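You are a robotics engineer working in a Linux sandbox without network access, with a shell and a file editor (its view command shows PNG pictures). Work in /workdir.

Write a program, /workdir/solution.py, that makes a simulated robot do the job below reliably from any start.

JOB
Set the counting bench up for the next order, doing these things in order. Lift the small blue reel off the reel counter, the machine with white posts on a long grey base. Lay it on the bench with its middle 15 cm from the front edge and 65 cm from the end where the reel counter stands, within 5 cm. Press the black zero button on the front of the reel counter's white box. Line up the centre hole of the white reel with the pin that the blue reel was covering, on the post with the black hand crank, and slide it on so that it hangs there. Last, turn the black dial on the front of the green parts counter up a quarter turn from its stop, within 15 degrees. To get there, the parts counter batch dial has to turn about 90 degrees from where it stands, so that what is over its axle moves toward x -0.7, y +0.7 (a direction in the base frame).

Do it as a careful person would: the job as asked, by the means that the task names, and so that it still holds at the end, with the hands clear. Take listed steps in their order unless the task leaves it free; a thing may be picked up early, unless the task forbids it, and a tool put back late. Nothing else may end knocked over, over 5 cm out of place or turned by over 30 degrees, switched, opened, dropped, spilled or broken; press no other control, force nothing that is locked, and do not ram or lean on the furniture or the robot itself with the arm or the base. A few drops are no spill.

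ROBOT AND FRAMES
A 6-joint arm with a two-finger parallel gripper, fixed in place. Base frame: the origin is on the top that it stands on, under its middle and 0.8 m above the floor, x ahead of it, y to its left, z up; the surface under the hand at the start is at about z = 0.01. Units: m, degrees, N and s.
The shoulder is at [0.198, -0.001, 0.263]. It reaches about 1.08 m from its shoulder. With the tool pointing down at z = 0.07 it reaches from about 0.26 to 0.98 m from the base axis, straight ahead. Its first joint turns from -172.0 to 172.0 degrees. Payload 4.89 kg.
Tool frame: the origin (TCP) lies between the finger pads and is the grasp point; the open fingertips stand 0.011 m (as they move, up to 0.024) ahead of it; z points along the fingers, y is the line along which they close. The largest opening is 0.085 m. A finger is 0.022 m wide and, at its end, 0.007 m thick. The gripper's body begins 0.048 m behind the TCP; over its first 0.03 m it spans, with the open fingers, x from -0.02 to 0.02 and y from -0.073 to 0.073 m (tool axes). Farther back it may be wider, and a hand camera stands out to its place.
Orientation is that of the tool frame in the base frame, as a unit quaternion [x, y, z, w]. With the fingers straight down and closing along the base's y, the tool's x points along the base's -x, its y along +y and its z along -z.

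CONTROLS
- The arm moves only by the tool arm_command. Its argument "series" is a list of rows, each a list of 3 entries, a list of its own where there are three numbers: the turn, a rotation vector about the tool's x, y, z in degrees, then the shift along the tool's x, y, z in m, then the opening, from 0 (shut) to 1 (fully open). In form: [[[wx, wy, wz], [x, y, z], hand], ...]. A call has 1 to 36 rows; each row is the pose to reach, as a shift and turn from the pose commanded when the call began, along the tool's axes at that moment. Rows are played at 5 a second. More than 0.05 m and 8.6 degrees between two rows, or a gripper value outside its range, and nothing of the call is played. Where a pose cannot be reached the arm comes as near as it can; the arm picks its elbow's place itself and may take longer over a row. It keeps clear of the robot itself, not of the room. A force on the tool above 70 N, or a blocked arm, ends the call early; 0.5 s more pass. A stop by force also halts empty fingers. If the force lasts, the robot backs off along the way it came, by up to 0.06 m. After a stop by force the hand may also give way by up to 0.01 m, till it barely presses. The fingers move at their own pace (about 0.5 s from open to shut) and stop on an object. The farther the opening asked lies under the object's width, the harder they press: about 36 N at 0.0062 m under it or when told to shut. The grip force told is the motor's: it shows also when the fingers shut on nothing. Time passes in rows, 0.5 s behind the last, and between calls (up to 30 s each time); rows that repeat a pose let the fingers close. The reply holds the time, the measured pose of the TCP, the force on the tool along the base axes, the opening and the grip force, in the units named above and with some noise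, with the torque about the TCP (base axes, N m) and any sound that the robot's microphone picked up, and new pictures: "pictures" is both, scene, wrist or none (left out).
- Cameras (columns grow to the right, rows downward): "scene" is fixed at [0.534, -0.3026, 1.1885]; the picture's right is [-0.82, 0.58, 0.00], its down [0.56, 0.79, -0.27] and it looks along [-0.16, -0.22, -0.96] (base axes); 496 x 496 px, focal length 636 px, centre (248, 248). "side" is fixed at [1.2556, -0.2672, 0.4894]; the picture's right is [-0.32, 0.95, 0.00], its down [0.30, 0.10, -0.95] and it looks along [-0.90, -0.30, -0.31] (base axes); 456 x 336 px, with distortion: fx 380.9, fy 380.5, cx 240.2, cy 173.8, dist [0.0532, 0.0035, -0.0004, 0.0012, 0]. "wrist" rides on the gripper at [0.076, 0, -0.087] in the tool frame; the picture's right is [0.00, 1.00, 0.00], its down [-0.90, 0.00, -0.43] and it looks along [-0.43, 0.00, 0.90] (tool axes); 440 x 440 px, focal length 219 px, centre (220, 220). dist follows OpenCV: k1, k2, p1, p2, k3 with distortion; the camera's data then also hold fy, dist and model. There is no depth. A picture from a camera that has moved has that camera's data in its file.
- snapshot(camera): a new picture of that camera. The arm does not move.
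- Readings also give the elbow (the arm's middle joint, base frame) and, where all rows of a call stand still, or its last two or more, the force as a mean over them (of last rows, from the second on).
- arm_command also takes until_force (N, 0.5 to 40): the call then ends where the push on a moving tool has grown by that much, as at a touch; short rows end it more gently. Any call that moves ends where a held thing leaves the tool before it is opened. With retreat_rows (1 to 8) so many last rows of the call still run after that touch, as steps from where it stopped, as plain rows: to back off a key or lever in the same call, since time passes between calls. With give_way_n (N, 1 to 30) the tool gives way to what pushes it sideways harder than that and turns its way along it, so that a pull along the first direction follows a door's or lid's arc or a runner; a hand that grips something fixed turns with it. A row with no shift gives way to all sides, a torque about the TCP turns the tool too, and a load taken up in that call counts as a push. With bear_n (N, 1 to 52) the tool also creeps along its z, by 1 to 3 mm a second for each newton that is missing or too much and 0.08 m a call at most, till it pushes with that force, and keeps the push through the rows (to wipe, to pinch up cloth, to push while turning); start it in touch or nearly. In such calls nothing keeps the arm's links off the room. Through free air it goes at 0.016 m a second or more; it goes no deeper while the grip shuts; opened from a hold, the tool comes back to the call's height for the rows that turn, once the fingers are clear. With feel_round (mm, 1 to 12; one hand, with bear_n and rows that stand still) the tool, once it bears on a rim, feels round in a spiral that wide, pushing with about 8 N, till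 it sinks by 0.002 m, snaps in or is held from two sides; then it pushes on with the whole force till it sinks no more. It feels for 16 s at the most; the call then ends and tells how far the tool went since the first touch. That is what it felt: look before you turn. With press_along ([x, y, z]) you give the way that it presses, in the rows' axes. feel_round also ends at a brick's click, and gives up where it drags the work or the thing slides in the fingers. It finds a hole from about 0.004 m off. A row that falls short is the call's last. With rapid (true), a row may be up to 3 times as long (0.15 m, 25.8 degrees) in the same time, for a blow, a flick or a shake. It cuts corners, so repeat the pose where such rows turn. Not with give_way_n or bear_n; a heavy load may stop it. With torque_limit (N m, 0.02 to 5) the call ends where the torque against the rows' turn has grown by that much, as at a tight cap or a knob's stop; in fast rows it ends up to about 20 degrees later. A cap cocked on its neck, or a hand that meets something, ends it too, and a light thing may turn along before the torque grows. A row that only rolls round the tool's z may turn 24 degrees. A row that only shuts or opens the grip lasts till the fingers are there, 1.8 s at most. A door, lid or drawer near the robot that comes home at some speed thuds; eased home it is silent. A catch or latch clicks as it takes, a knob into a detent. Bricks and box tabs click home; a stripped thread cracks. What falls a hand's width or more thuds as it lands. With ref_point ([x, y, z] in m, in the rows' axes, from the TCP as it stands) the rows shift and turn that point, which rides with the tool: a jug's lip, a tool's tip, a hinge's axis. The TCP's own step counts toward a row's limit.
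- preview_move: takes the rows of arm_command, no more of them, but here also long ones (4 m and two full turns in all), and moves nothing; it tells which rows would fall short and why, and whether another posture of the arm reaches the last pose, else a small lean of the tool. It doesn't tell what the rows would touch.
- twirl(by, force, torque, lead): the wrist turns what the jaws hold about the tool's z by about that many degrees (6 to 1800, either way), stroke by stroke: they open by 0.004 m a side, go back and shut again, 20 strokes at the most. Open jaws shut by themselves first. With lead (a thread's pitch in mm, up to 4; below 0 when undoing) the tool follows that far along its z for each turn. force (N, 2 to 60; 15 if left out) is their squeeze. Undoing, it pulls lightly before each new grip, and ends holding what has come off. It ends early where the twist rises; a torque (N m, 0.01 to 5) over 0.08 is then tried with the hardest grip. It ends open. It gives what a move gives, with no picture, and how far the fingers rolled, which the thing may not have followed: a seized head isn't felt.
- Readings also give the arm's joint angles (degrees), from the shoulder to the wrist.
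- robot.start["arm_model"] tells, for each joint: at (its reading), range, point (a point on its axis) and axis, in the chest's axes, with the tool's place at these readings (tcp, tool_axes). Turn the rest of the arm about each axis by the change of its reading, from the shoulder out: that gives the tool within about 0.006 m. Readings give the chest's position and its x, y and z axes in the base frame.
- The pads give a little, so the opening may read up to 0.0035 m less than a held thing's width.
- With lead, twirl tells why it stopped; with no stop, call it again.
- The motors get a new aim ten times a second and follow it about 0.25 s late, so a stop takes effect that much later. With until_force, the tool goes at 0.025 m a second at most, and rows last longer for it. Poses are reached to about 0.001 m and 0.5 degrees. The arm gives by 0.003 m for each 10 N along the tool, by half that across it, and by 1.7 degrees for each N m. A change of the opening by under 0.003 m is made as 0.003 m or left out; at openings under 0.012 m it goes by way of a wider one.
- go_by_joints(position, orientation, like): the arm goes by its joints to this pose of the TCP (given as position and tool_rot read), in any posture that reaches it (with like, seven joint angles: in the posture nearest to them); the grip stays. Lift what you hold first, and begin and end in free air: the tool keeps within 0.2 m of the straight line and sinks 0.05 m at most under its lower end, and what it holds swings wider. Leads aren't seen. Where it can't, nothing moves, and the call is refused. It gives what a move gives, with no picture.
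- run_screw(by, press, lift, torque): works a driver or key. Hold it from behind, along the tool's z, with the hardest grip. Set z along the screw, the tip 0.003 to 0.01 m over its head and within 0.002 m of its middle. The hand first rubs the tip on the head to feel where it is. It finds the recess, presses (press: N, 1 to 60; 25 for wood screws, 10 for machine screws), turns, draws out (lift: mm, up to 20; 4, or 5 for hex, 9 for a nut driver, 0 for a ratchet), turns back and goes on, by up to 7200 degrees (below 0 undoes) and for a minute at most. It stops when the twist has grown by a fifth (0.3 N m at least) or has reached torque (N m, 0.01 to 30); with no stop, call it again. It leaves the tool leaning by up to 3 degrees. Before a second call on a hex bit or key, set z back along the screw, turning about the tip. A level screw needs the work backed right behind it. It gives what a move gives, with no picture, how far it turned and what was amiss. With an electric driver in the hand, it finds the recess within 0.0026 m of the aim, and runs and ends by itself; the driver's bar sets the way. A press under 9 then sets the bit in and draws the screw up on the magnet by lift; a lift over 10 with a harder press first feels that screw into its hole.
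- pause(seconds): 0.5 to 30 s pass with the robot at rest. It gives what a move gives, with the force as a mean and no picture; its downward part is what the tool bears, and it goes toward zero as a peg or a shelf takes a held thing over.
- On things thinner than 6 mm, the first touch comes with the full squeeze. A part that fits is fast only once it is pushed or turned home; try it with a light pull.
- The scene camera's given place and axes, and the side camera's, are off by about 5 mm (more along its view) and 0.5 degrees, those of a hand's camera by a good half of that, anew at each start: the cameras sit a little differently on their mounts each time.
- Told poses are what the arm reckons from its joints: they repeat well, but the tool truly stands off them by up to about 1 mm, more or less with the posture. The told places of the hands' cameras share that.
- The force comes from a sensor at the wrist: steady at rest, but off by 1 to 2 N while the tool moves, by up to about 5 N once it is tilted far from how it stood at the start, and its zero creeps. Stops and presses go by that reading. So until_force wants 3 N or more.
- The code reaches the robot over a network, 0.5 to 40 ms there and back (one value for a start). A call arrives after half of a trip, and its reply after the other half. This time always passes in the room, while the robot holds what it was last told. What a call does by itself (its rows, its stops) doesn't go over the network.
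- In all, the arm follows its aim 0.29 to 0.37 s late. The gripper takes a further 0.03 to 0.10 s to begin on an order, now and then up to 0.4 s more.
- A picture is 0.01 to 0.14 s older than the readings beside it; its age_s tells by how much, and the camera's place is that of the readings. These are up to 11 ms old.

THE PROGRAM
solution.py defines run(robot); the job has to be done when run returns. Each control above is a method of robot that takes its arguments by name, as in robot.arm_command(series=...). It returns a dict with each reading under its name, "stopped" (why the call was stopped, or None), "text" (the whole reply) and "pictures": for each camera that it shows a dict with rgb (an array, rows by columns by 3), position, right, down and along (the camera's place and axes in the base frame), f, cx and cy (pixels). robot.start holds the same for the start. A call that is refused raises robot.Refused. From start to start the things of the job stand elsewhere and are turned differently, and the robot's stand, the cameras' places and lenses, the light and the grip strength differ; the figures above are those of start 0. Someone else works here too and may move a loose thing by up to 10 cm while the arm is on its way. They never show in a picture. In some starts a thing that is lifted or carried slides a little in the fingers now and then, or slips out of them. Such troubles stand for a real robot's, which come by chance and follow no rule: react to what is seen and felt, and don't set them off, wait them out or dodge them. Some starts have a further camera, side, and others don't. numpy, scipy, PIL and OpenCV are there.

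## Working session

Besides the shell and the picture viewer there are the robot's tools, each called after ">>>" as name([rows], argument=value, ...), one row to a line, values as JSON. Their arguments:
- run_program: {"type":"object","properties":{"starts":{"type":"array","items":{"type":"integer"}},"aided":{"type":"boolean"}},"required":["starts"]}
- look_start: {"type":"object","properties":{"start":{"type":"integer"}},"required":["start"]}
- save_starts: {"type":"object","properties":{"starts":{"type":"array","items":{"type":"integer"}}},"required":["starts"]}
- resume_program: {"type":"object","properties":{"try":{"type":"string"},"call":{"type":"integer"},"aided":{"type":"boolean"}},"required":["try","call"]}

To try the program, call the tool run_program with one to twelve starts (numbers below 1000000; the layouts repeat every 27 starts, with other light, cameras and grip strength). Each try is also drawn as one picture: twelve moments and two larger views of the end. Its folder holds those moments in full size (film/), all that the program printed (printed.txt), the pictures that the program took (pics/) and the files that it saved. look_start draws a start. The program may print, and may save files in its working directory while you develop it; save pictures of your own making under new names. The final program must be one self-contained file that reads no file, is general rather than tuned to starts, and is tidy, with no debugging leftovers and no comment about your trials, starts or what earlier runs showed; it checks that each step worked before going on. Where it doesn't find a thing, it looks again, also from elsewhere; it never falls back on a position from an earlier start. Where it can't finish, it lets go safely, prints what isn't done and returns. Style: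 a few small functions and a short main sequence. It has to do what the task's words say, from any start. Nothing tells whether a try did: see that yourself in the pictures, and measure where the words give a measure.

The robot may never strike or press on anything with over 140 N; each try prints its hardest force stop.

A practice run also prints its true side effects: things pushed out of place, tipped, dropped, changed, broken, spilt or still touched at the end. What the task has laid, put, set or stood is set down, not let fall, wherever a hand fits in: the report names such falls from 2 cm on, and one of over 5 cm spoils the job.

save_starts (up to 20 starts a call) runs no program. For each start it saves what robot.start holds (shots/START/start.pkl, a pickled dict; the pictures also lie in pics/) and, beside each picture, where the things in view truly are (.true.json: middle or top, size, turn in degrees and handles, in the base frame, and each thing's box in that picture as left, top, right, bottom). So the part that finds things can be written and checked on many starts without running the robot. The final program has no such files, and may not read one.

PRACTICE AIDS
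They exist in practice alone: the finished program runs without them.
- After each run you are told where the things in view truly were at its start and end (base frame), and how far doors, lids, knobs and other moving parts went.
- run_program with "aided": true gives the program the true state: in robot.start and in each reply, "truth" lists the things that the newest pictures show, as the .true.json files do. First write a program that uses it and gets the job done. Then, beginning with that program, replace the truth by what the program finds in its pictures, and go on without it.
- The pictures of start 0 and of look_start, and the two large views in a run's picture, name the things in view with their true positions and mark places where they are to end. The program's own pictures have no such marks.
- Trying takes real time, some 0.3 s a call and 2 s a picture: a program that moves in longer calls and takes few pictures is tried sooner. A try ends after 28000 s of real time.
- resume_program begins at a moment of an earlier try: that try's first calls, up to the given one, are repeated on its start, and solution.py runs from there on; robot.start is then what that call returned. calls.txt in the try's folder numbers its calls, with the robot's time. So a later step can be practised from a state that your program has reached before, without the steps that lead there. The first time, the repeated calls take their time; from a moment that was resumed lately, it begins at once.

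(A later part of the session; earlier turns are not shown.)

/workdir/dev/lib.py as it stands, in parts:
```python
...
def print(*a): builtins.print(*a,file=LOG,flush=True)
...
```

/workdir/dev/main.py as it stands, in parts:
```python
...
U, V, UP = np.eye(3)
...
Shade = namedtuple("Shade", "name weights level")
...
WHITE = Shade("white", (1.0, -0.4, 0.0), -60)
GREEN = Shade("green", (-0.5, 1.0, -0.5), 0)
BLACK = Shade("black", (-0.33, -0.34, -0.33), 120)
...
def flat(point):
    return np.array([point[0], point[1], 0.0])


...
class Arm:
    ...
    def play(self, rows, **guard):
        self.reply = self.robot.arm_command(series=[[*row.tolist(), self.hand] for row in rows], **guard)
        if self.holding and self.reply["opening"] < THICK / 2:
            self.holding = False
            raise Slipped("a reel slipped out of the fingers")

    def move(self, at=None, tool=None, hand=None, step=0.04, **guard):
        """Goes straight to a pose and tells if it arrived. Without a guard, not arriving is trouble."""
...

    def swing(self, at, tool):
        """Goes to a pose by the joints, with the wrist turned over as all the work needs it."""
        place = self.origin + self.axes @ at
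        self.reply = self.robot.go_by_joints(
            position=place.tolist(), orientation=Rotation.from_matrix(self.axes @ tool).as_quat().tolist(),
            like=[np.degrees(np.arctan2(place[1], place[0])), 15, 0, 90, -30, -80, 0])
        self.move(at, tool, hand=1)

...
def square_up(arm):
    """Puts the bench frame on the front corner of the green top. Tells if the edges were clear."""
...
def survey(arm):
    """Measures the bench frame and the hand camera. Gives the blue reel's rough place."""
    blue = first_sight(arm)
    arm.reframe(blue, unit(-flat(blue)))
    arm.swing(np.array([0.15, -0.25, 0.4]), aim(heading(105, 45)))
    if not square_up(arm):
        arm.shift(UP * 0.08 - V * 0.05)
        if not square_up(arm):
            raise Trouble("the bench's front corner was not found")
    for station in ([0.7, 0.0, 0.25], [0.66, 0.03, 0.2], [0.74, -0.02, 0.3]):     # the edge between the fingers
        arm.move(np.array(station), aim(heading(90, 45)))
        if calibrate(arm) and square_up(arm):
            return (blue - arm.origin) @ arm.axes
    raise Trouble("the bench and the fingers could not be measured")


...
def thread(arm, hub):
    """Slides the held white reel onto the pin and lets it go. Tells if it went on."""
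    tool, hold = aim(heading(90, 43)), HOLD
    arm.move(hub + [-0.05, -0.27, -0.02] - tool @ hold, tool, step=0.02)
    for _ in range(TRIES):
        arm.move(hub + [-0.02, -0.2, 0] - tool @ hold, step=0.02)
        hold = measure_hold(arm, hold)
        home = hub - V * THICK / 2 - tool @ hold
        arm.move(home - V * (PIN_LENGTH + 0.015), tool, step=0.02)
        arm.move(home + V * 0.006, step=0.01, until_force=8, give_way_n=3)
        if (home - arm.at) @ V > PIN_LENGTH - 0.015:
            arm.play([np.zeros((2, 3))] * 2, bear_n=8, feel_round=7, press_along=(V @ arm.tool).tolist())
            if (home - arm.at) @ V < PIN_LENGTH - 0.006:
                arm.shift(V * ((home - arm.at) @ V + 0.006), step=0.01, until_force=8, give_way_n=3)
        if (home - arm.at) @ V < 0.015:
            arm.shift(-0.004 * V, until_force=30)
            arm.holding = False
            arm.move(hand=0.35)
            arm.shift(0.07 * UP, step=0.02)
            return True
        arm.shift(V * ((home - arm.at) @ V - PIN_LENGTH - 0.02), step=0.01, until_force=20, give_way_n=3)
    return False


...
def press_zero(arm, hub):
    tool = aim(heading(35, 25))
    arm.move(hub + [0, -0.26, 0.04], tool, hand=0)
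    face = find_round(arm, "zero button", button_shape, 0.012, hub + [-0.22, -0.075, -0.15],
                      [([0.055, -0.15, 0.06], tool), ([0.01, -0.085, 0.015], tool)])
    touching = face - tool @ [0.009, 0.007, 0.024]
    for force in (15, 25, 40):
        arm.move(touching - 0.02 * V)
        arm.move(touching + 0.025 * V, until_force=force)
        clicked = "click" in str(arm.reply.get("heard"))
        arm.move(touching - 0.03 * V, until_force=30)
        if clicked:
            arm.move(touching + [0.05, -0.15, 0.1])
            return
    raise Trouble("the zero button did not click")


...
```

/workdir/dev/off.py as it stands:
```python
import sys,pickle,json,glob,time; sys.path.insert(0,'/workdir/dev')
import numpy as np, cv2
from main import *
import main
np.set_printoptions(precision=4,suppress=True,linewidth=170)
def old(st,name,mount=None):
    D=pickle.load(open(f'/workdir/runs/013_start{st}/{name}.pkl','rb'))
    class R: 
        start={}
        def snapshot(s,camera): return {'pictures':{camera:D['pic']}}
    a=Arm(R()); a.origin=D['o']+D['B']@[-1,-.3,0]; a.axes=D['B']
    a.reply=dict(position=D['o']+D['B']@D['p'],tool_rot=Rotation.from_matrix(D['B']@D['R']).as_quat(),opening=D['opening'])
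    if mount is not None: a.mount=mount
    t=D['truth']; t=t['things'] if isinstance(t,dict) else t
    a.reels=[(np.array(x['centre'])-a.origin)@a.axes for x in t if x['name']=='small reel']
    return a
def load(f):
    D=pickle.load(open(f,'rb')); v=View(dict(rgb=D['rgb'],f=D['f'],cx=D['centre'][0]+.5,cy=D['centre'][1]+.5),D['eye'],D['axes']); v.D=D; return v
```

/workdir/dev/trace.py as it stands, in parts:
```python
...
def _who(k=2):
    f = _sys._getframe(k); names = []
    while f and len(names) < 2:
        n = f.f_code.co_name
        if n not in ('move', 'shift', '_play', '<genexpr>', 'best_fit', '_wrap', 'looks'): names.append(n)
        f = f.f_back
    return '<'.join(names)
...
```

```bash
cd /workdir && for d in runs/016_start100 runs/016_start103 runs/016_start106; do echo == $d; head -40 $d/log.txt | cut -c1-220; done; cat dev/t3.py
```

```text
== runs/016_start100
   LOOK v01 first_sight<survey
   * spot first_sight<survey (array([ 0.2969, -0.6796,  0.25  ]), np.float32(1.0))
   5.6 swing<survey [ 0.1506 -0.2498  0.3997] F [-1.   0.5 -0.4] o 0.0851 q -64 12 0 84 -40 -81 -9   
   LOOK v02 square_up<survey
   * fit square_up<survey (array([-0.4146, -0.6143,  0.3717]), np.float64(0.475))
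   7.7 survey<survey [0.7014 0.0005 0.2499] F [-0.5  1.3  0. ] o 0.0851 q -49 14 0 104 -18 -88 -3   
   LOOK v03 calibrate<survey
   * best_fit calibrate<survey (array([-0.0003,  0.0005, -0.0021]), np.float64(0.8916666666666667))
   LOOK v04 square_up<survey
   * fit square_up<survey (array([-0.007 ,  0.0037, -0.0772]), np.float64(0.125))
   9.2 survey<survey [0.66   0.0303 0.2001] F [ 0.8  0.7 -0.1] o 0.0851 q -53 22 0 102 -12 -84 -5   
   LOOK v05 calibrate<survey
   * best_fit calibrate<survey (array([ 0.0001, -0.0001, -0.0001]), np.float64(0.9125))
   LOOK v06 square_up<survey
   * fit square_up<survey (array([-0.0194,  0.005 , -0.0383]), np.float64(0.1))
  11.1 survey<survey [ 0.7396 -0.0204  0.3   ] F [-0.3  1.4 -0.9] o 0.0851 q -46 7 0 104 -24 -90 -0   
   LOOK v07 calibrate<survey
   * best_fit calibrate<survey (array([-0.0001,  0.0001, -0.0001]), np.float64(0.8958333333333334))
   LOOK v08 square_up<survey
   * fit square_up<survey (array([ 0.0022,  0.001 , -0.0008]), np.float64(0.4666666666666667))
   FRAME [ 1.0235 -0.8128  0.    ] 134.85003896194726 mid [ 0.1056 -0.3154  0.    ] mount [ 0.0003 -0.0005  0.0023] post [0.6069 0.4212 0.25  ]
  13.6 find_on_post<lay_blue [0.727  0.2213 0.3797] F [ 0.2  0.8 -0.5] o 0.0851 q -83 6 0 95 -41 -64 -29   
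  15.5 find_on_post<lay_blue [0.7071 0.401  0.3795] F [ 0.4  1.  -0.4] o 0.0851 q -99 22 0 77 -51 -55 -44   
   LOOK v09 find_on_post<lay_blue
  17.9 find_on_post<lay_blue [0.6965 0.2913 0.2999] F [-1.1  2.8 -0.8] o 0.0851 q -68 11 0 111 10 -111 8   
   LOOK v10 find_on_post<lay_blue
   * spot find_on_post<lay_blue (array([0.5934, 0.4258, 0.25  ]), np.float32(1.0))
   * best_fit find_on_post<lay_blue (array([ 0.5973,  0.4197,  0.2443, -0.0141, -0.3556]), np.float64(0.9083333333333333))
  22.2 take_from_post<lay_blue [0.6913 0.3171 0.2728] F [-1.7  2.1 -1.3] o 0.0381 q -88 14 0 132 62 -65 -107   
  23.5 take_from_post<lay_blue [0.6924 0.3365 0.2158] F [-1.4  2.  -1.2] o 0.0381 q -91 24 0 132 72 -62 -106   
  27.0 grip<take_from_post [0.6257 0.3587 0.2227] F [-0.6  2.3 -1.4] o 0.0381 q -86 29 0 120 65 -67 -107   
  28.5 grip<take_from_post [0.6256 0.3587 0.2229] F [-1.1  2.5 -0.5] o 0.0171 q -86 29 0 120 65 -67 -107   
  30.0 take_from_post<lay_blue [0.6256 0.3503 0.2464] F [-1.1  2.  -2.7] o 0.0171 q -86 25 0 120 61 -68 -107   
  32.5 take_from_post<lay_blue [0.626  0.1605 0.2458] F [-1.6  2.5 -2.1] o 0.0171 q -61 22 0 126 64 -92 -109   
  35.0 set_down<lay_blue [0.6968 0.0729 0.1089] F [-1.1  2.3 -1.4] o 0.0171 q -48 39 0 132 81 -108 -90   
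  36.9 set_down<lay_blue [ 0.6972 -0.0272  0.0938] F [-1.1  2.8 -2.5] o 0.0171 q -31 43 0 125 78 -124 -90   
  38.6 set_down<lay_blue [ 0.6971 -0.0272  0.0338] F [-1.1  2.3 -1.6] o 0.0171 q -31 52 0 122 85 -124 -90   
  40.6 set_down<lay_blue [ 0.6978 -0.0273  0.0084] F [-0.9  2.3 -1.5] o 0.0168 q -31 56 0 121 88 -124 -90 stopped in row 1: the force on the tool changed by as much as was aske  
  41.9 withdraw<set_down [ 0.6978 -0.0273  0.0084] F [-0.8  2.3 -0.7] o 0.0381 q -31 56 0 121 88 -124 -90   
  43.6 withdraw<set_down [ 0.7586 -0.0502  0.0086] F [-1.6  2.1 -1.5] o 0.0381 q -25 56 0 126 93 -130 -90   
== runs/016_start103
   LOOK v01 first_sight<survey
   * spot first_sight<survey (array([ 0.3325, -0.6529,  0.25  ]), np.float32(1.0))
   5.6 swing<survey [ 0.1503 -0.2498  0.3994] F [ 1.8 -2.2 -0.1] o 0.0853 q -60 11 0 85 -40 -81 -9   
   LOOK v02 square_up<survey
   * fit square_up<survey (array([-0.447 , -0.5983,  0.3214]), np.float64(0.475))
   7.7 survey<survey [ 0.7001 -0.0017  0.251 ] F [ 1.5 -1.6  0. ] o 0.0853 q -42 17 0 100 -18 -92 2   
   LOOK v03 calibrate<survey
   * best_fit calibrate<survey (array([-0.0002,  0.0022,  0.0025]), np.float64(0.8833333333333333))
   LOOK v04 square_up<survey
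   * fit square_up<survey (array([-0.0121,  0.0024, -0.081 ]), np.float64(0.125))
   9.1 survey<survey [0.6593 0.0302 0.1997] F [ 1.8 -1.8  0. ] o 0.0853 q -46 24 0 98 -13 -89 -1   
   LOOK v05 calibrate<survey
   * best_fit calibrate<survey (array([ 0.0001, -0.0001,  0.0001]), np.float64(0.8958333333333334))
   LOOK v06 square_up<survey
   * fit square_up<survey (array([-0.0091,  0.0028, -0.0386]), np.float64(0.1))
  10.9 survey<survey [ 0.7406 -0.0202  0.3   ] F [ 1.5 -2.  -1.1] o 0.0853 q -38 10 0 101 -24 -94 4   
   LOOK v07 calibrate<survey
   * best_fit calibrate<survey (array([-0.0003,  0.0001, -0.0001]), np.float64(0.9))
   LOOK v08 square_up<survey
   * fit square_up<survey (array([-0.0043,  0.0001, -0.0031]), np.float64(0.4666666666666667))
   FRAME [ 1.0714 -0.7828  0.    ] 135.22320586523313 mid [ 0.1503 -0.2914  0.    ] mount [ 0.0003 -0.0022 -0.0026] post [0.616  0.4283 0.25  ]
  13.3 find_on_post<lay_blue [0.735  0.2281 0.3804] F [ 1.6 -3.3 -0.6] o 0.0853 q -77 5 0 95 -40 -68 -24   
  15.4 find_on_post<lay_blue [0.7163 0.4085 0.3802] F [ 1.5 -3.1 -0.4] o 0.0853 q -95 18 0 81 -48 -57 -40   
   LOOK v09 find_on_post<lay_blue
  17.6 find_on_post<lay_blue [0.7061 0.2986 0.3   ] F [ 3.7 -4.5 -0.9] o 0.0853 q -62 11 0 110 9 -116 10   
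   LOOK v10 find_on_post<lay_blue
   * spot find_on_post<lay_blue (array([0.6114, 0.424 , 0.25  ]), np.float32(0.94521457))
   * best_fit find_on_post<lay_blue (array([ 0.6108,  0.419 ,  0.2458, -0.0196, -0.3626]), np.float64(0.9583333333333334))
  21.9 take_from_post<lay_blue [0.7042 0.3162 0.2738] F [ 4.4 -4.   0.6] o 0.038 q -82 13 0 134 62 -71 -107   
  23.1 take_from_post<lay_blue [0.7062 0.3359 0.2181] F [ 3.9 -4.2  0. ] o 0.038 q -85 22 0 135 73 -68 -107   
  26.6 grip<take_from_post [0.6392 0.3581 0.2243] F [ 3.9 -3.9 -0.4] o 0.038 q -81 27 0 123 66 -72 -107   
  28.1 grip<take_from_post [0.6392 0.3581 0.2241] F [ 3.7 -4.2 -0.5] o 0.0172 q -81 27 0 123 66 -72 -107   
  29.6 take_from_post<lay_blue [0.639  0.3492 0.248 ] F [ 3.6 -4.  -0.8] o 0.0172 q -80 24 0 123 62 -73 -107   
  32.0 take_from_post<lay_blue [0.6382 0.1592 0.2464] F [ 3.4 -4.4 -1.2] o 0.0172 q -54 23 0 124 63 -99 -110   
  34.3 set_down<lay_blue [0.6978 0.0734 0.1091] F [ 3.7 -3.5 -0.3] o 0.0172 q -40 39 0 128 77 -115 -90   
  36.2 set_down<lay_blue [ 0.696  -0.0279  0.0935] F [ 3.8 -3.4 -0.3] o 0.0172 q -25 44 0 118 72 -130 -90   
  37.7 set_down<lay_blue [ 0.6972 -0.027   0.034 ] F [ 3.9 -4.6 -0.4] o 0.0168 q -25 53 0 116 79 -130 -90   
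  39.6 set_down<lay_blue [ 0.6972 -0.0271  0.0084] F [ 4.7 -4.3  1.7] o 0.0168 q -25 57 0 114 82 -130 -90 stopped in row 1: the force on the tool changed by as much as was aske  
  40.9 withdraw<set_down [ 0.6972 -0.0271  0.0084] F [ 4.6 -4.5  0.7] o 0.038 q -25 57 0 114 82 -130 -90   
  42.6 withdraw<set_down [ 0.7585 -0.0496  0.0084] F [ 3.5 -3.5 -0.3] o 0.038 q -18 56 0 119 86 -137 -90   
== runs/016_start106
   LOOK v01 first_sight<survey
   * spot first_sight<survey (array([ 0.2791, -0.644 ,  0.25  ]), np.float32(0.5078007))
   LOOK v02 first_sight<survey
   * spot first_sight<survey (array([ 0.2702, -0.6529,  0.25  ]), np.float32(0.9054189))
   5.9 swing<survey [ 0.1499 -0.2509  0.4006] F [-0.8 -0.6 -0.3] o 0.0853 q -65 8 0 89 -39 -81 -9   
   LOOK v03 square_up<survey
   * fit square_up<survey (array([-0.3923, -0.6161,  0.3951]), np.float64(0.4666666666666667))
   8.0 survey<survey [0.7007 0.0006 0.25  ] F [-0.6  0.  -0.4] o 0.0853 q -50 8 0 112 -16 -87 -4   
   LOOK v04 calibrate<survey
   * best_fit calibrate<survey (array([ 0.0017,  0.0043, -0.0016]), np.float64(0.8875))
   LOOK v05 square_up<survey
   * fit square_up<survey (array([-0.0121, -0.0001, -0.0748]), np.float64(0.11666666666666667))
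   9.5 survey<survey [0.6599 0.0301 0.1996] F [-0.6 -0.6 -0.2] o 0.0853 q -54 16 0 110 -9 -83 -7   
   LOOK v06 calibrate<survey
   * best_fit calibrate<survey (array([ 0.0002, -0.0003, -0.0001]), np.float64(0.8666666666666667))
   LOOK v07 square_up<survey
   * fit square_up<survey (array([-0.0071, -0.0001, -0.0349]), np.float64(0.1))
  11.4 survey<survey [ 0.7401 -0.0205  0.3004] F [-0.5  0.2 -0.2] o 0.0853 q -47 -0 0 112 -23 -88 -2   
   LOOK v08 calibrate<survey
   * best_fit calibrate<survey (array([-0.0001,  0.0004,  0.0003]), np.float64(0.8791666666666667))
   LOOK v09 square_up<survey
   * fit square_up<survey (array([ 0.0009, -0.0031, -0.0004]), np.float64(0.4666666666666667))
   FRAME [ 0.991  -0.7769  0.    ] 135.09417185623482 mid [ 0.071  -0.2835  0.    ] mount [-0.0019 -0.0044  0.0015] post [0.5981 0.421  0.25  ]
  13.9 find_on_post<lay_blue [0.7186 0.2211 0.381 ] F [-0.6 -0.1 -0.4] o 0.0853 q -88 1 0 100 -43 -61 -33   
  15.8 find_on_post<lay_blue [0.6986 0.4007 0.3804] F [-0.3 -0.6 -0.4] o 0.0853 q -103 18 0 82 -52 -53 -49   
   LOOK v10 find_on_post<lay_blue
  18.1 find_on_post<lay_blue [0.6874 0.2919 0.2992] F [ 0.6 -0.2  0. ] o 0.0853 q -70 6 0 117 12 -109 7   
   LOOK v11 find_on_post<lay_blue
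   * spot find_on_post<lay_blue (array([0.6024, 0.4256, 0.25  ]), np.float32(0.92242175))
   * best_fit find_on_post<lay_blue (array([ 0.6   ,  0.4192,  0.2436, -0.0134, -0.3585]), np.float64(0.9791666666666666))
  22.4 take_from_post<lay_blue [0.6947 0.3161 0.2723] F [-0.1 -0.4 -0.2] o 0.0393 q -96 9 0 139 65 -57 -105   
  23.7 take_from_post<lay_blue [0.6951 0.3368 0.215 ] F [ 0.4 -0.4  0.3] o 0.0393 q -98 21 0 140 77 -55 -105   
  27.1 grip<take_from_post [0.6281 0.3583 0.2226] F [ 0.3 -0.4  0.3] o 0.0393 q -92 25 0 128 69 -61 -106   
  28.4 grip<take_from_post [0.6281 0.3583 0.2227] F [-0.  -0.8  0.6] o 0.0168 q -92 25 0 128 70 -61 -106   
  29.9 take_from_post<lay_blue [0.628  0.35   0.2459] F [ 0.4 -0.5 -1.2] o 0.0168 q -91 21 0 128 66 -62 -106   
  32.4 take_from_post<lay_blue [0.6277 0.1605 0.2464] F [ 0.4 -0.6 -0.9] o 0.0168 q -64 18 0 134 68 -89 -109   
  34.9 set_down<lay_blue [0.6969 0.072  0.1094] F [ 0.1 -0.3 -0.7] o 0.0168 q -48 37 0 140 87 -107 -90   
  36.8 set_down<lay_blue [ 0.6969 -0.0275  0.0932] F [-0.1 -0.1 -1.3] o 0.0168 q -29 41 0 131 82 -126 -90   
  38.3 set_down<lay_blue [ 0.6976 -0.0276  0.0341] F [ 0.2 -0.2 -0.7] o 0.0168 q -29 52 0 129 90 -126 -90   
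  40.3 set_down<lay_blue [ 0.6974 -0.0275  0.0086] F [ 0.9 -0.4  2.1] o 0.0173 q -29 56 0 127 93 -126 -90 stopped in row 1: the force on the tool changed by as much as was aske  
from off import *
sets=[]
for st in [1,12,3,24,17]:
    a=old(st,'over'); calibrate(a); m=a.mount
    g=lambda *n:[old(st,k,m).look() for k in n]
    sets.append((st,g('btn1','btn2'),g('wdrag_pre0','hub1')))
r='runs/014_start8/v%d.pkl'
sets.append((8,[load(r%12),load(r%13)],[])); sets.append((8,[load(r%16),load(r%17)],[]))
T=np.array([.38,.387,.07])
for st,b,e in sets:
    p,_=spot(b[0],BLACK,T+[.01,.005,-.01],V,.06,.012,.45)
    x,q=fit(lambda x:[cylinder(x[:3],V,.0104,.011),circle(x[:3]+V*x[3],V,x[4])],[*p,.008,.014],b,BLACK)
    y,q2=fit(lambda x:[cylinder(x[:3],V,.0104,.012),circle(x[:3]+V*.008,V,.0135)],p,b,BLACK)
    print(st,((x[:3]-T)*1e3).round(1),x[3:],'%.2f'%q,((y-T)*1e3).round(1),'%.2f'%q2)
```

```bash
cd /workdir && cat runs/016_start106/log.txt | cut -c1-200 | sed -n 25,200p
```

```text
  15.8 find_on_post<lay_blue [0.6986 0.4007 0.3804] F [-0.3 -0.6 -0.4] o 0.0853 q -103 18 0 82 -52 -53 -49   
   LOOK v10 find_on_post<lay_blue
  18.1 find_on_post<lay_blue [0.6874 0.2919 0.2992] F [ 0.6 -0.2  0. ] o 0.0853 q -70 6 0 117 12 -109 7   
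   LOOK v11 find_on_post<lay_blue
   * spot find_on_post<lay_blue (array([0.6024, 0.4256, 0.25  ]), np.float32(0.92242175))
   * best_fit find_on_post<lay_blue (array([ 0.6   ,  0.4192,  0.2436, -0.0134, -0.3585]), np.float64(0.9791666666666666))
  22.4 take_from_post<lay_blue [0.6947 0.3161 0.2723] F [-0.1 -0.4 -0.2] o 0.0393 q -96 9 0 139 65 -57 -105   
  23.7 take_from_post<lay_blue [0.6951 0.3368 0.215 ] F [ 0.4 -0.4  0.3] o 0.0393 q -98 21 0 140 77 -55 -105   
  27.1 grip<take_from_post [0.6281 0.3583 0.2226] F [ 0.3 -0.4  0.3] o 0.0393 q -92 25 0 128 69 -61 -106   
  28.4 grip<take_from_post [0.6281 0.3583 0.2227] F [-0.  -0.8  0.6] o 0.0168 q -92 25 0 128 70 -61 -106   
  29.9 take_from_post<lay_blue [0.628  0.35   0.2459] F [ 0.4 -0.5 -1.2] o 0.0168 q -91 21 0 128 66 -62 -106   
  32.4 take_from_post<lay_blue [0.6277 0.1605 0.2464] F [ 0.4 -0.6 -0.9] o 0.0168 q -64 18 0 134 68 -89 -109   
  34.9 set_down<lay_blue [0.6969 0.072  0.1094] F [ 0.1 -0.3 -0.7] o 0.0168 q -48 37 0 140 87 -107 -90   
  36.8 set_down<lay_blue [ 0.6969 -0.0275  0.0932] F [-0.1 -0.1 -1.3] o 0.0168 q -29 41 0 131 82 -126 -90   
  38.3 set_down<lay_blue [ 0.6976 -0.0276  0.0341] F [ 0.2 -0.2 -0.7] o 0.0168 q -29 52 0 129 90 -126 -90   
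  40.3 set_down<lay_blue [ 0.6974 -0.0275  0.0086] F [ 0.9 -0.4  2.1] o 0.0173 q -29 56 0 127 93 -126 -90 stopped in row 1: the force on the tool changed by as much as was aske  
  42.0 withdraw<set_down [ 0.6975 -0.0274  0.0086] F [ 0.4 -0.6  0.7] o 0.038 q -29 56 0 127 93 -126 -90   
  43.7 withdraw<set_down [ 0.7581 -0.0497  0.009 ] F [-0.  -0.3 -0.1] o 0.038 q -22 57 0 132 98 -133 -90   
  45.2 withdraw<set_down [ 0.758  -0.0493  0.1087] F [-0.1  0.2 -0.6] o 0.038 q -22 38 0 137 84 -133 -90   
  46.7 set_down<lay_blue [0.7584 0.0507 0.1085] F [-0.  -0.8 -0.2] o 0.038 q -43 38 0 147 95 -112 -90   
  48.2 rise<search_lying [0.7584 0.0504 0.1998] F [ 0.1 -0.4  0.2] o 0.038 q -43 15 0 148 73 -112 -90   
  51.7 rise<search_lying [0.6699 0.1711 0.3002] F [-1.  -0.1  0. ] o 0.0853 q -77 6 0 108 -21 -66 -22   
  52.8 search_lying<lay_blue [0.6695 0.1692 0.2997] F [-0.8 -0.1  0.6] o 0.0853 q -76 8 0 104 -27 -69 -23   
   LOOK v12 search_lying<lay_blue
   * spot see_lying<search_lying (array([0.4113, 0.1484, 0.0122]), np.float32(1.0))
   * fit see_lying<search_lying (array([0.4149, 0.1486]), np.float64(1.0))
  55.0 hover<slide [0.7111 0.0313 0.1201] F [0.  0.1 0.1] o 0.0853 q -38 25 0 119 12 -120 24   
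   LOOK v13 hover<slide
   * spot see_lying<hover (array([0.6687, 0.0393, 0.0122]), np.float32(0.87087935))
   * fit see_lying<hover (array([0.6718, 0.0379]), np.float64(0.825))
  56.4 slide<lay_blue [0.6837 0.032  0.0652] F [ 0.3 -0.6  0.2] o 0.0255 q -38 34 0 115 18 -120 23   
  58.4 slide<lay_blue [0.6834 0.0308 0.0397] F [ 0.1 -0.1  1.4] o 0.0255 q -38 37 0 116 22 -119 22 stopped in row 1: the force on the tool changed by as much as was aske  
  59.5 slide<lay_blue [0.6629 0.0307 0.0394] F [ 3.1 -1.   8.8] o 0.0255 q -39 38 0 112 20 -119 22   
  62.1 slide<lay_blue [0.6603 0.1418 0.0395] F [-0.6 -3.3  8.4] o 0.0255 q -56 35 0 119 28 -105 11   
  63.6 slide<lay_blue [0.6619 0.1427 0.0557] F [-0.2 -0.2 -0.5] o 0.0255 q -56 33 0 119 25 -105 11   
  64.9 hover<slide [0.6915 0.1438 0.1205] F [-0.3  0.3 -0.7] o 0.0853 q -57 21 0 123 18 -105 10   
   LOOK v14 hover<slide
   * spot see_lying<hover (array([0.6487, 0.1513, 0.0122]), np.float32(0.8732652))
   * fit see_lying<hover (array([0.6499, 0.1496]), np.float64(0.8583333333333333))
  66.9 find_hub<run [0.6703 0.1694 0.3003] F [-1.1 -0.1 -0.2] o 0.0853 q -77 6 0 108 -21 -66 -22   
  69.4 find_round<find_hub [0.6276 0.281  0.2597] F [ 1.1 -0.6  0.1] o 0.0853 q -62 21 0 102 2 -124 18   
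   LOOK v15 find_round<find_hub
  71.7 find_round<find_hub [0.6527 0.3917 0.2797] F [-0.8 -0.2  0. ] o 0.0853 q -96 20 0 94 -24 -60 -30   
   LOOK v16 find_round<find_hub
   * spot find_round<find_hub (array([0.5885, 0.461 , 0.222 ]), np.float32(0.9836171))
   * fit find_round<find_hub (array([0.6004, 0.4631, 0.2194]), np.float64(0.8333333333333334))
  74.0 press_zero<run [0.6004 0.2026 0.2606] F [0.6 0.2 0.4] o 0.0 q -51 27 0 94 -5 -133 26   
  76.1 find_round<press_zero [0.435 0.238 0.129] F [ 1.1 -0.2  0.3] o 0.0 q -53 55 0 64 -5 -132 24   
   LOOK v17 find_round<press_zero
  77.9 find_round<press_zero [0.3902 0.3033 0.0849] F [0.6 0.1 0. ] o 0.0 q -57 64 0 52 -6 -128 21   
   LOOK v18 find_round<press_zero
   * spot find_round<press_zero (array([0.3828, 0.3881, 0.0778]), np.float32(1.0))
   * fit find_round<press_zero (array([0.3809, 0.3881, 0.0713]), np.float64(0.7895833333333333))
  79.2 press_zero<run [0.3905 0.3423 0.0731] F [ 0.4 -0.3 -0.1] o 0.0 q -61 65 0 52 -4 -125 19   
  81.6 press_zero<run [0.39   0.3697 0.0728] F [ 1.1 -3.6 -0.1] o 0.0 q -63 65 0 52 -3 -123 17 stopped in row 2: the force on the tool changed by as much as was aske click 
  83.8 press_zero<run [0.3892 0.3345 0.0734] F [ 0.8 -0.2  0.4] o 0.0 q -60 65 0 52 -4 -126 20   
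  85.6 press_zero<run [0.4404 0.2128 0.173 ] F [ 0.4 -0.1 -0.1] o 0.0 q -50 52 0 63 -11 -134 26   
  86.7 rise<search_lying [0.4406 0.2129 0.1998] F [ 0.4 -0.4 -0.3] o 0.0 q -50 51 0 62 -14 -134 26   
  89.2 rise<search_lying [0.6694 0.1692 0.3003] F [-1.   0.  -0.5] o 0.0848 q -77 6 0 108 -20 -66 -21   
  90.3 search_lying<take_from_bench [0.6707 0.1702 0.2996] F [-0.8 -0.1  0. ] o 0.0848 q -76 8 0 104 -27 -69 -23   
   LOOK v19 search_lying<take_from_bench
   * spot see_lying<search_lying (array([0.4113, 0.1484, 0.0122]), np.float32(1.0))
   * fit see_lying<search_lying (array([0.4147, 0.1488]), np.float64(1.0))
  92.9 hover<slide [0.4562 0.1412 0.1198] F [ 0.1 -0.5  0. ] o 0.0848 q -52 46 0 78 -3 -109 14   
   LOOK v20 hover<slide
   * spot see_lying<hover (array([0.4134, 0.1412, 0.0122]), np.float32(0.8690677))
   * fit see_lying<hover (array([0.4147, 0.1489]), np.float64(0.8916666666666667))
  94.2 slide<take_from_bench [0.4254 0.1426 0.0651] F [-0.1 -0.4  0.2] o 0.0253 q -52 54 0 72 -1 -109 14   
  96.3 slide<take_from_bench [0.427  0.1421 0.0399] F [-0.1  0.2  1.4] o 0.0253 q -52 56 0 73 1 -108 14 stopped in row 1: the force on the tool changed by as much as was aske  
  97.6 slide<take_from_bench [0.4509 0.1421 0.0395] F [-2.8 -0.6  7.9] o 0.0253 q -52 53 0 79 5 -108 13   
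 100.3 slide<take_from_bench [0.4515 0.0326 0.0395] F [0.3 3.1 9. ] o 0.0253 q -41 56 0 73 -1 -117 21   
 101.8 slide<take_from_bench [0.4516 0.0313 0.0553] F [-0.1  0.1 -0.2] o 0.0253 q -41 55 0 72 -3 -117 21   
 103.1 hover<slide [0.4817 0.0318 0.1196] F [-0.2 -0.4 -0.2] o 0.0848 q -41 46 0 78 -5 -118 21   
   LOOK v21 hover<slide
   * spot see_lying<hover (array([0.4387, 0.0304, 0.0122]), np.float32(0.86700153))
   * fit see_lying<hover (array([0.4389, 0.0386]), np.float64(0.875))
 107.1 take_from_bench<hang_white [0.5273 0.0307 0.1192] F [-0.1 -0.1  0.2] o 0.0387 q -42 43 0 111 64 -113 -90   
 108.6 take_from_bench<hang_white [ 0.528  -0.0489  0.1087] F [-0.  -0.3  0. ] o 0.0387 q -32 47 0 105 62 -123 -90   
 110.1 take_from_bench<hang_white [ 0.527  -0.0487  0.0087] F [-0.1 -0.2  0.4] o 0.0387 q -32 59 0 101 71 -123 -90   
 113.4 grip<take_from_bench [ 0.4657 -0.0268  0.0084] F [ 0.6 -0.6  0.2] o 0.0387 q -36 62 0 93 65 -119 -90   
 114.7 grip<take_from_bench [ 0.4657 -0.0268  0.0085] F [ 1.3 -0.7  2.3] o 0.0168 q -36 62 0 93 65 -119 -90   
 116.6 take_from_bench<hang_white [ 0.4663 -0.0267  0.0928] F [-0.1 -0.5 -0.7] o 0.0168 q -36 52 0 96 58 -119 -90   
 118.2 take_from_bench<hang_white [0.4656 0.0735 0.0931] F [ 0.2 -0.8 -1.1] o 0.0168 q -47 50 0 102 61 -108 -90   
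 121.8 thread<hang_white [0.551  0.1932 0.2708] F [-0.8 -0.2 -1.3] o 0.0168 q -71 25 0 87 -25 -71 -19   
 123.4 thread<hang_white [0.5798 0.2629 0.2894] F [-0.8 -0.3 -0.7] o 0.0168 q -80 23 0 87 -29 -65 -26   
   LOOK v22 measure_hold<thread
   * fit measure_hold<thread (array([ 0.0012, -0.    ]), np.float64(0.575))
   * measure_hold thread<hang_white [-0.0534 -0.      0.0488]
 125.6 thread<hang_white [0.5996 0.3643 0.2909] F [-0.8 -0.1 -0.9] o 0.0168 q -91 27 0 82 -34 -58 -35   
 130.1 thread<hang_white [0.6003 0.4547 0.2927] F [-0.9 -1.4 -0.7] o 0.0173 q -98 35 0 70 -43 -53 -42 stopped in row 10: the force on the tool changed by as much as was ask  
 131.0 thread<hang_white [0.5995 0.4508 0.2922] F [-1.  -0.1 -1. ] o 0.0173 q -98 35 0 70 -42 -54 -42   
 132.3 thread<hang_white [0.5994 0.4507 0.2922] F [-1.  -0.1 -0.3] o 0.0293 q -98 35 0 70 -42 -54 -42   
 134.0 thread<hang_white [0.5999 0.4506 0.3628] F [-1.1  0.1 -0.2] o 0.0293 q -98 33 0 63 -52 -54 -42   
 136.3 hangs<hang_white [0.6305 0.2525 0.3599] F [ 0.4 -0.3  0.1] o 0.0853 q -62 10 0 99 -8 -115 13   
 137.8 hangs<hang_white [0.6604 0.2633 0.2687] F [ 1.1 -0.4 -0.1] o 0.0853 q -62 14 0 112 13 -121 12   
   LOOK v23 hangs<hang_white
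   * fit hangs<hang_white (array([0.6014, 0.4479, 0.2178]), np.float64(0.7916666666666666))
 139.9 turn_dial<run [0.8744 0.2377 0.1854] F [ 0.6 -0.4  0.4] o 0.0425 q -56 28 0 114 -32 -146 71   
 141.4 find_dial<turn_dial [0.9416 0.2681 0.1338] F [ 1.1 -0.5  0.1] o 0.0425 q -65 25 0 128 -9 -144 56   
   LOOK v24 find_dial<turn_dial
 143.1 find_dial<turn_dial [0.935  0.2785 0.0894] F [ 1.6 -0.4  0.6] o 0.0425 q -63 42 0 118 -20 -150 56   
   LOOK v25 find_dial<turn_dial
   * spot find_dial<turn_dial (array([0.9539, 0.3681, 0.0585]), np.float32(0.8140277))
   * best_fit find_dial<turn_dial (array([  0.9543,   0.3672,   0.0651, 112.608 ]), np.float64(0.59375))
 144.5 turn_dial<run [0.938  0.3049 0.0859] F [ 1.3 -1.1  0.2] o 0.0425 q -67 45 0 116 -21 -153 50   
 146.4 turn_dial<run [0.9489 0.3299 0.0724] F [ 1.6 -0.5  0.1] o 0.0425 q -72 44 0 118 -10 -153 38   
 147.7 turn_dial<run [0.9494 0.3294 0.0732] F [ 3.5 -3.8  3.4] o 0.0092 q -72 44 0 118 -10 -153 39   
 150.8 turn_dial<run [0.9595 0.3291 0.0744] F [ 8.4 -2.8  6.2] o 0.0092 q -95 17 0 152 45 -111 41  click 
 153.0 turn_dial<run [0.9595 0.3291 0.0743] F [ 1.3 -0.3  0.3] o 0.0432 q -95 17 0 152 45 -111 41   
 154.1 turn_dial<run [0.9579 0.3222 0.0807] F [ 1.2 -0.4  0.1] o 0.0432 q -93 15 0 151 42 -113 42   
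 155.9 turn_dial<run [0.9493 0.3047 0.0915] F [ 1.3 -0.1  0.1] o 0.0432 q -73 27 0 132 7 -140 42   
 157.2 find_dial<turn_dial [0.9393 0.2674 0.1348] F [ 1.6 -0.1  0.5] o 0.0432 q -64 25 0 128 -10 -144 57   
   LOOK v26 find_dial<turn_dial
 158.8 find_dial<turn_dial [0.9342 0.2767 0.0897] F [ 1.6 -0.1  0.4] o 0.0432 q -63 42 0 118 -22 -150 57   
   LOOK v27 find_dial<turn_dial
   * spot find_dial<turn_dial (array([0.9513, 0.3672, 0.068 ]), np.float32(0.8085696))
   * best_fit find_dial<turn_dial (array([ 0.9545,  0.3674,  0.0647, 19.1395]), np.float64(0.5916666666666667))
 160.7 turn_dial<run [0.8749 0.238  0.1851] F [ 1.6 -0.4 -0.1] o 0.0432 q -56 27 0 114 -32 -145 71   
 161.8 rise<search_lying [0.8749 0.2376 0.2001] F [ 0.8 -0.6  0.6] o 0.0432 q -56 26 0 114 -34 -146 71   
 165.2 rise<search_lying [0.6702 0.1699 0.3   ] F [-0.8  0.1 -0.2] o 0.0848 q -77 6 0 108 -21 -66 -22   
 166.3 search_lying<check_blue [0.6701 0.1697 0.2991] F [-0.7  0.3  0.5] o 0.0848 q -76 8 0 104 -28 -69 -23   
   LOOK v28 search_lying<check_blue
   * spot see_lying<search_lying (array([0.6516, 0.1484, 0.0122]), np.float32(0.9994453))
   * fit see_lying<search_lying (array([0.6506, 0.15  ]), np.float64(1.0))
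```

```bash
cd /workdir && cat > dev/t4.py <<'EOF'
from off import *
import sys
class A:
    def __init__(s,v): s.v=v; s.res=None
    def look(s): return s.v
    def reframe(s,o,a): s.res=(o,a)
TRUE={'A':((0.141,-0.283),135),'B':((0.071,-0.283),135),'C':((0.106,-0.318),135),'D':((0.3,-0.1),180)}
_fit=main.fit; last={}
def fit2(*a,**k):
    r=_fit(*a,**k); last['r']=r; return r
main.fit=fit2
for name,w,l in [('old',(-.5,1,-.5),0),('G-R',(-1,1,0),0),('mix',(-1.2,1,0.2),0)]:
    main.GREEN=Shade('green',w,l); print(name)
    for d in sorted(glob.glob('runs/01[456]_*')):
        row=[]
        for f in sorted(glob.glob(d+'/v0*.pkl')):
            v=load(f)
            if not v.D['who'].startswith('square_up'): continue
            a=A(v); main.square_up(a); n,sc=last['r']
            o=v.D['origin']+v.D['frame']@flat(n); yaw=np.degrees(np.arctan2(v.D['frame'][1,0],v.D['frame'][0,0])+n[2])
            ax=Rotation.from_rotvec(UP*yaw,degrees=True).as_matrix(); mid=o+ax@[1,.3,0]
            k=min(TRUE,key=lambda k:np.linalg.norm(mid[:2]-TRUE[k][0]))
            ta=Rotation.from_rotvec(UP*TRUE[k][1],degrees=True).as_matrix()
            goal=o+ax@[.55,0,0]; tg=np.r_[TRUE[k][0],0]+ta@[-.45,-.3,0]
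            e=(goal-tg)@ta*1e3
            row.append('%s(%5.1f %5.1f %5.2f|%.2f)'%(k,e[0],e[1],(yaw-TRUE[k][1]+180)%360-180,sc))
        print(' ',d[5:],' '.join(row))
EOF
python3 dev/t4.py
```

```text
old
  014_start1 B( -1.5   1.5  0.28|0.47) B( -0.7   8.9  1.69|0.23)
  014_start8 D(  8.1   0.4  0.29|0.48) D(  0.2  -1.2  0.24|0.37)
  015_start1 B( -2.0   1.5  0.30|0.47) A( 27.3  12.3 -4.03|0.12) B( -4.5 -15.4 -1.64|0.12) B( -7.7  -0.1  0.15|0.47)
  015_start8 D(  7.9   0.3  0.30|0.48) D(-17.0 -40.3 -4.19|0.12) D( -5.2 -17.8 -1.70|0.11) D( -2.3  -1.4  0.14|0.47)
  016_start100 C( -0.9  -0.9 -0.10|0.47) A( -9.6   9.9 -4.53|0.12) A(-20.8  32.6 -2.30|0.10) C(  1.4  -0.4 -0.15|0.47)
  016_start101 A( -0.7  -6.6 -0.20|0.49) A( -7.5 -40.0 -4.86|0.14) A( -5.7 -18.4 -2.50|0.12) A(  5.4  -1.4 -0.22|0.46)
  016_start102 B( -2.8   1.4 -0.22|0.47) A( 38.7  10.7 -5.04|0.12) B(-17.1 -17.5 -2.52|0.08) B( -0.6   0.3 -0.29|0.47)
  016_start103 A( -7.0  -0.7  0.40|0.47) A(-20.6 -42.9 -4.24|0.12) A(-16.4 -19.2 -1.81|0.10) A(-11.3  -2.4  0.22|0.47)
  016_start104 C(  0.4  -4.0  0.20|0.49) A(-11.3   7.8 -4.22|0.11) A(-11.3  31.0 -1.92|0.11) C(  3.7  -1.4  0.19|0.46)
  016_start105 C( 15.4   0.1 -0.09|0.47) A(  3.4  12.2 -4.23|0.12) A( -6.2  33.2 -2.20|0.11) C( 15.9  -0.4  0.06|0.47)
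  016_start106 B( -0.7   2.9  0.12|0.47) A( 35.2  11.1 -4.17|0.12) B( -8.1 -16.4 -1.88|0.10) B(  0.2  -0.4  0.09|0.47)
  016_start107 B(  4.5  -0.8  0.19|0.47) A( 37.5   9.6 -4.03|0.11) B(-16.5 -16.7 -1.94|0.12) B(  3.3  -1.0  0.15|0.46)
G-R
  014_start1 B( -1.3   1.6  0.29|0.47) B( -0.6   8.7  1.71|0.24)
  014_start8 D(  8.2   0.4  0.29|0.48) D(  0.4  -1.2  0.23|0.37)
  015_start1 B( -1.9   1.5  0.30|0.47) B( -6.6  -0.1  0.19|0.42) B( -0.8  -0.3  0.25|0.33) B( -7.6  -0.0  0.18|0.47)
  015_start8 D(  8.0   0.3  0.29|0.48) D( -0.8  -1.3  0.22|0.46) D(  8.6  -1.4  0.25|0.38) D( -2.2  -1.3  0.15|0.47)
  016_start100 C( -0.8  -0.9 -0.10|0.47) C(  0.7  -0.2 -0.10|0.46) C(  2.6  -0.2 -0.07|0.33) C(  1.4  -0.1 -0.13|0.47)
  016_start101 A( -0.6  -6.5 -0.19|0.49) A(  5.1  -1.6 -0.16|0.45) A(  5.3  -1.3 -0.15|0.34) A(  5.6  -1.3 -0.19|0.46)
  016_start102 B( -2.8   1.5 -0.22|0.47) B( -0.7   0.4 -0.28|0.45) B( 10.9   0.0 -0.22|0.34) B( -0.5   0.3 -0.28|0.47)
  016_start103 A( -6.7  -0.7  0.40|0.47) A( -9.6  -2.8  0.27|0.46) A(-10.7  -2.4  0.35|0.33) A(-11.2  -2.2  0.24|0.47)
  016_start104 C(  0.7  -4.0  0.20|0.49) C(  2.6  -1.0  0.26|0.45) C( -1.1  -1.3  0.25|0.33) C(  3.7  -1.2  0.19|0.46)
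  016_start105 C( 15.5   0.2 -0.09|0.47) C( 15.7  -0.1  0.08|0.45) C( 19.9   0.1  0.02|0.35) C( 15.9  -0.4  0.07|0.47)
  016_start106 B( -0.7   2.9  0.11|0.47) B(  1.1  -0.6  0.15|0.45) B(  1.6  -0.5  0.12|0.33) B(  0.3  -0.3  0.12|0.47)
  016_start107 B(  4.8  -0.7  0.19|0.48) B(  3.9  -0.9  0.25|0.45) B(  3.9  -0.7  0.23|0.34) B(  3.5  -0.8  0.18|0.46)
mix
  014_start1 B( -1.3   1.6  0.29|0.47) B( -3.2   2.8  0.72|0.35)
  014_start8 D(  8.3   0.5  0.29|0.48) D(  0.4  -1.2  0.23|0.37)
  015_start1 B( -1.9   1.5  0.30|0.47) B( -6.6  -0.1  0.18|0.42) B( -0.9  -0.5  0.22|0.32) B( -7.6   0.0  0.18|0.47)
  015_start8 D(  8.0   0.3  0.28|0.48) D( -0.7  -1.3  0.22|0.45) D(  9.0  -1.6  0.23|0.41) D( -2.1  -1.3  0.15|0.47)
  016_start100 C( -0.7  -0.9 -0.11|0.47) C(  0.7  -0.2 -0.10|0.46) C(  2.6  -0.2 -0.07|0.33) C(  1.5  -0.0 -0.13|0.47)
  016_start101 A( -0.6  -6.5 -0.19|0.49) A(  5.1  -1.6 -0.16|0.45) A(  5.3  -1.3 -0.15|0.34) A(  5.6  -1.3 -0.19|0.46)
  016_start102 B( -2.7   1.5 -0.22|0.47) B( -0.6   0.4 -0.27|0.45) B( 10.9   0.1 -0.23|0.34) B( -0.5   0.3 -0.28|0.47)
  016_start103 A( -6.7  -0.6  0.40|0.47) A( -9.5  -2.8  0.27|0.46) A(-10.8  -2.4  0.34|0.33) A(-11.1  -2.2  0.24|0.47)
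  016_start104 C(  0.9  -4.0  0.20|0.50) C(  2.6  -0.9  0.27|0.44) C( -1.3  -1.3  0.24|0.33) C(  3.7  -1.2  0.20|0.46)
  016_start105 C( 15.5   0.2 -0.09|0.47) C( 15.7  -0.1  0.07|0.45) C( 19.6   0.1  0.02|0.35) C( 15.7  -0.4  0.07|0.47)
  016_start106 B( -0.7   2.9  0.11|0.47) B(  1.1  -0.6  0.14|0.45) B(  1.6  -0.5  0.12|0.33) B(  0.4  -0.3  0.12|0.47)
  016_start107 B(  4.8  -0.7  0.19|0.48) B(  3.9  -0.9  0.24|0.45) B(  3.5  -0.7  0.23|0.34) B(  3.5  -0.8  0.18|0.46)
```

```bash
cd /workdir && python3 - <<'EOF'
p='dev/main.py'; s=open(p).read()
s=s.replace('GREEN = Shade("green", (-0.5, 1.0, -0.5), 0)','GREEN = Shade("green", (-1.0, 1.0, 0.0), 0)')
s=s.replace('([0.7, 0.0, 0.25], [0.66, 0.03, 0.2], [0.74, -0.02, 0.3]):     # the edge between the fingers','([0.72, -0.01, 0.28], [0.7, 0.0, 0.25], [0.74, -0.02, 0.31]):   # the edge between the fingers')
old=s[s.index('    for force in (15, 25, 40):'):s.index('        if clicked:')]
new='''    for force in (15, 30, 45):
        arm.move(touching - 0.02 * V)
        arm.move(touching - 0.004 * V, until_force=4)
        arm.press(V, force, rows=10)
        clicked = "click" in str(arm.reply.get("heard"))
        arm.move(touching - 0.03 * V, until_force=40)
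'''
s=s.replace(old,new)
s=s.replace('''    def swing(self, at, tool):''','''    def press(self, along, force, rows=2, **options):
        self.play([np.zeros((2, 3))] * rows, bear_n=force, press_along=(along @ self.tool).tolist(), **options)

    def swing(self, at, tool):''')
s=s.replace('arm.play([np.zeros((2, 3))] * 2, bear_n=8, feel_round=7, press_along=(V @ arm.tool).tolist())','arm.press(V, 8, feel_round=7)')
open(p,'w').write(s)
p='dev/trace.py'; s=open(p).read()
s=s.replace("('move', 'shift', '_play',","('move', 'shift', 'press', '_play',")
open(p,'w').write(s)
EOF
cat dev/main.py dev/trace.py > solution.py; python3 -c "import ast;ast.parse(open('solution.py').read())"
```

```text
(no output)
```

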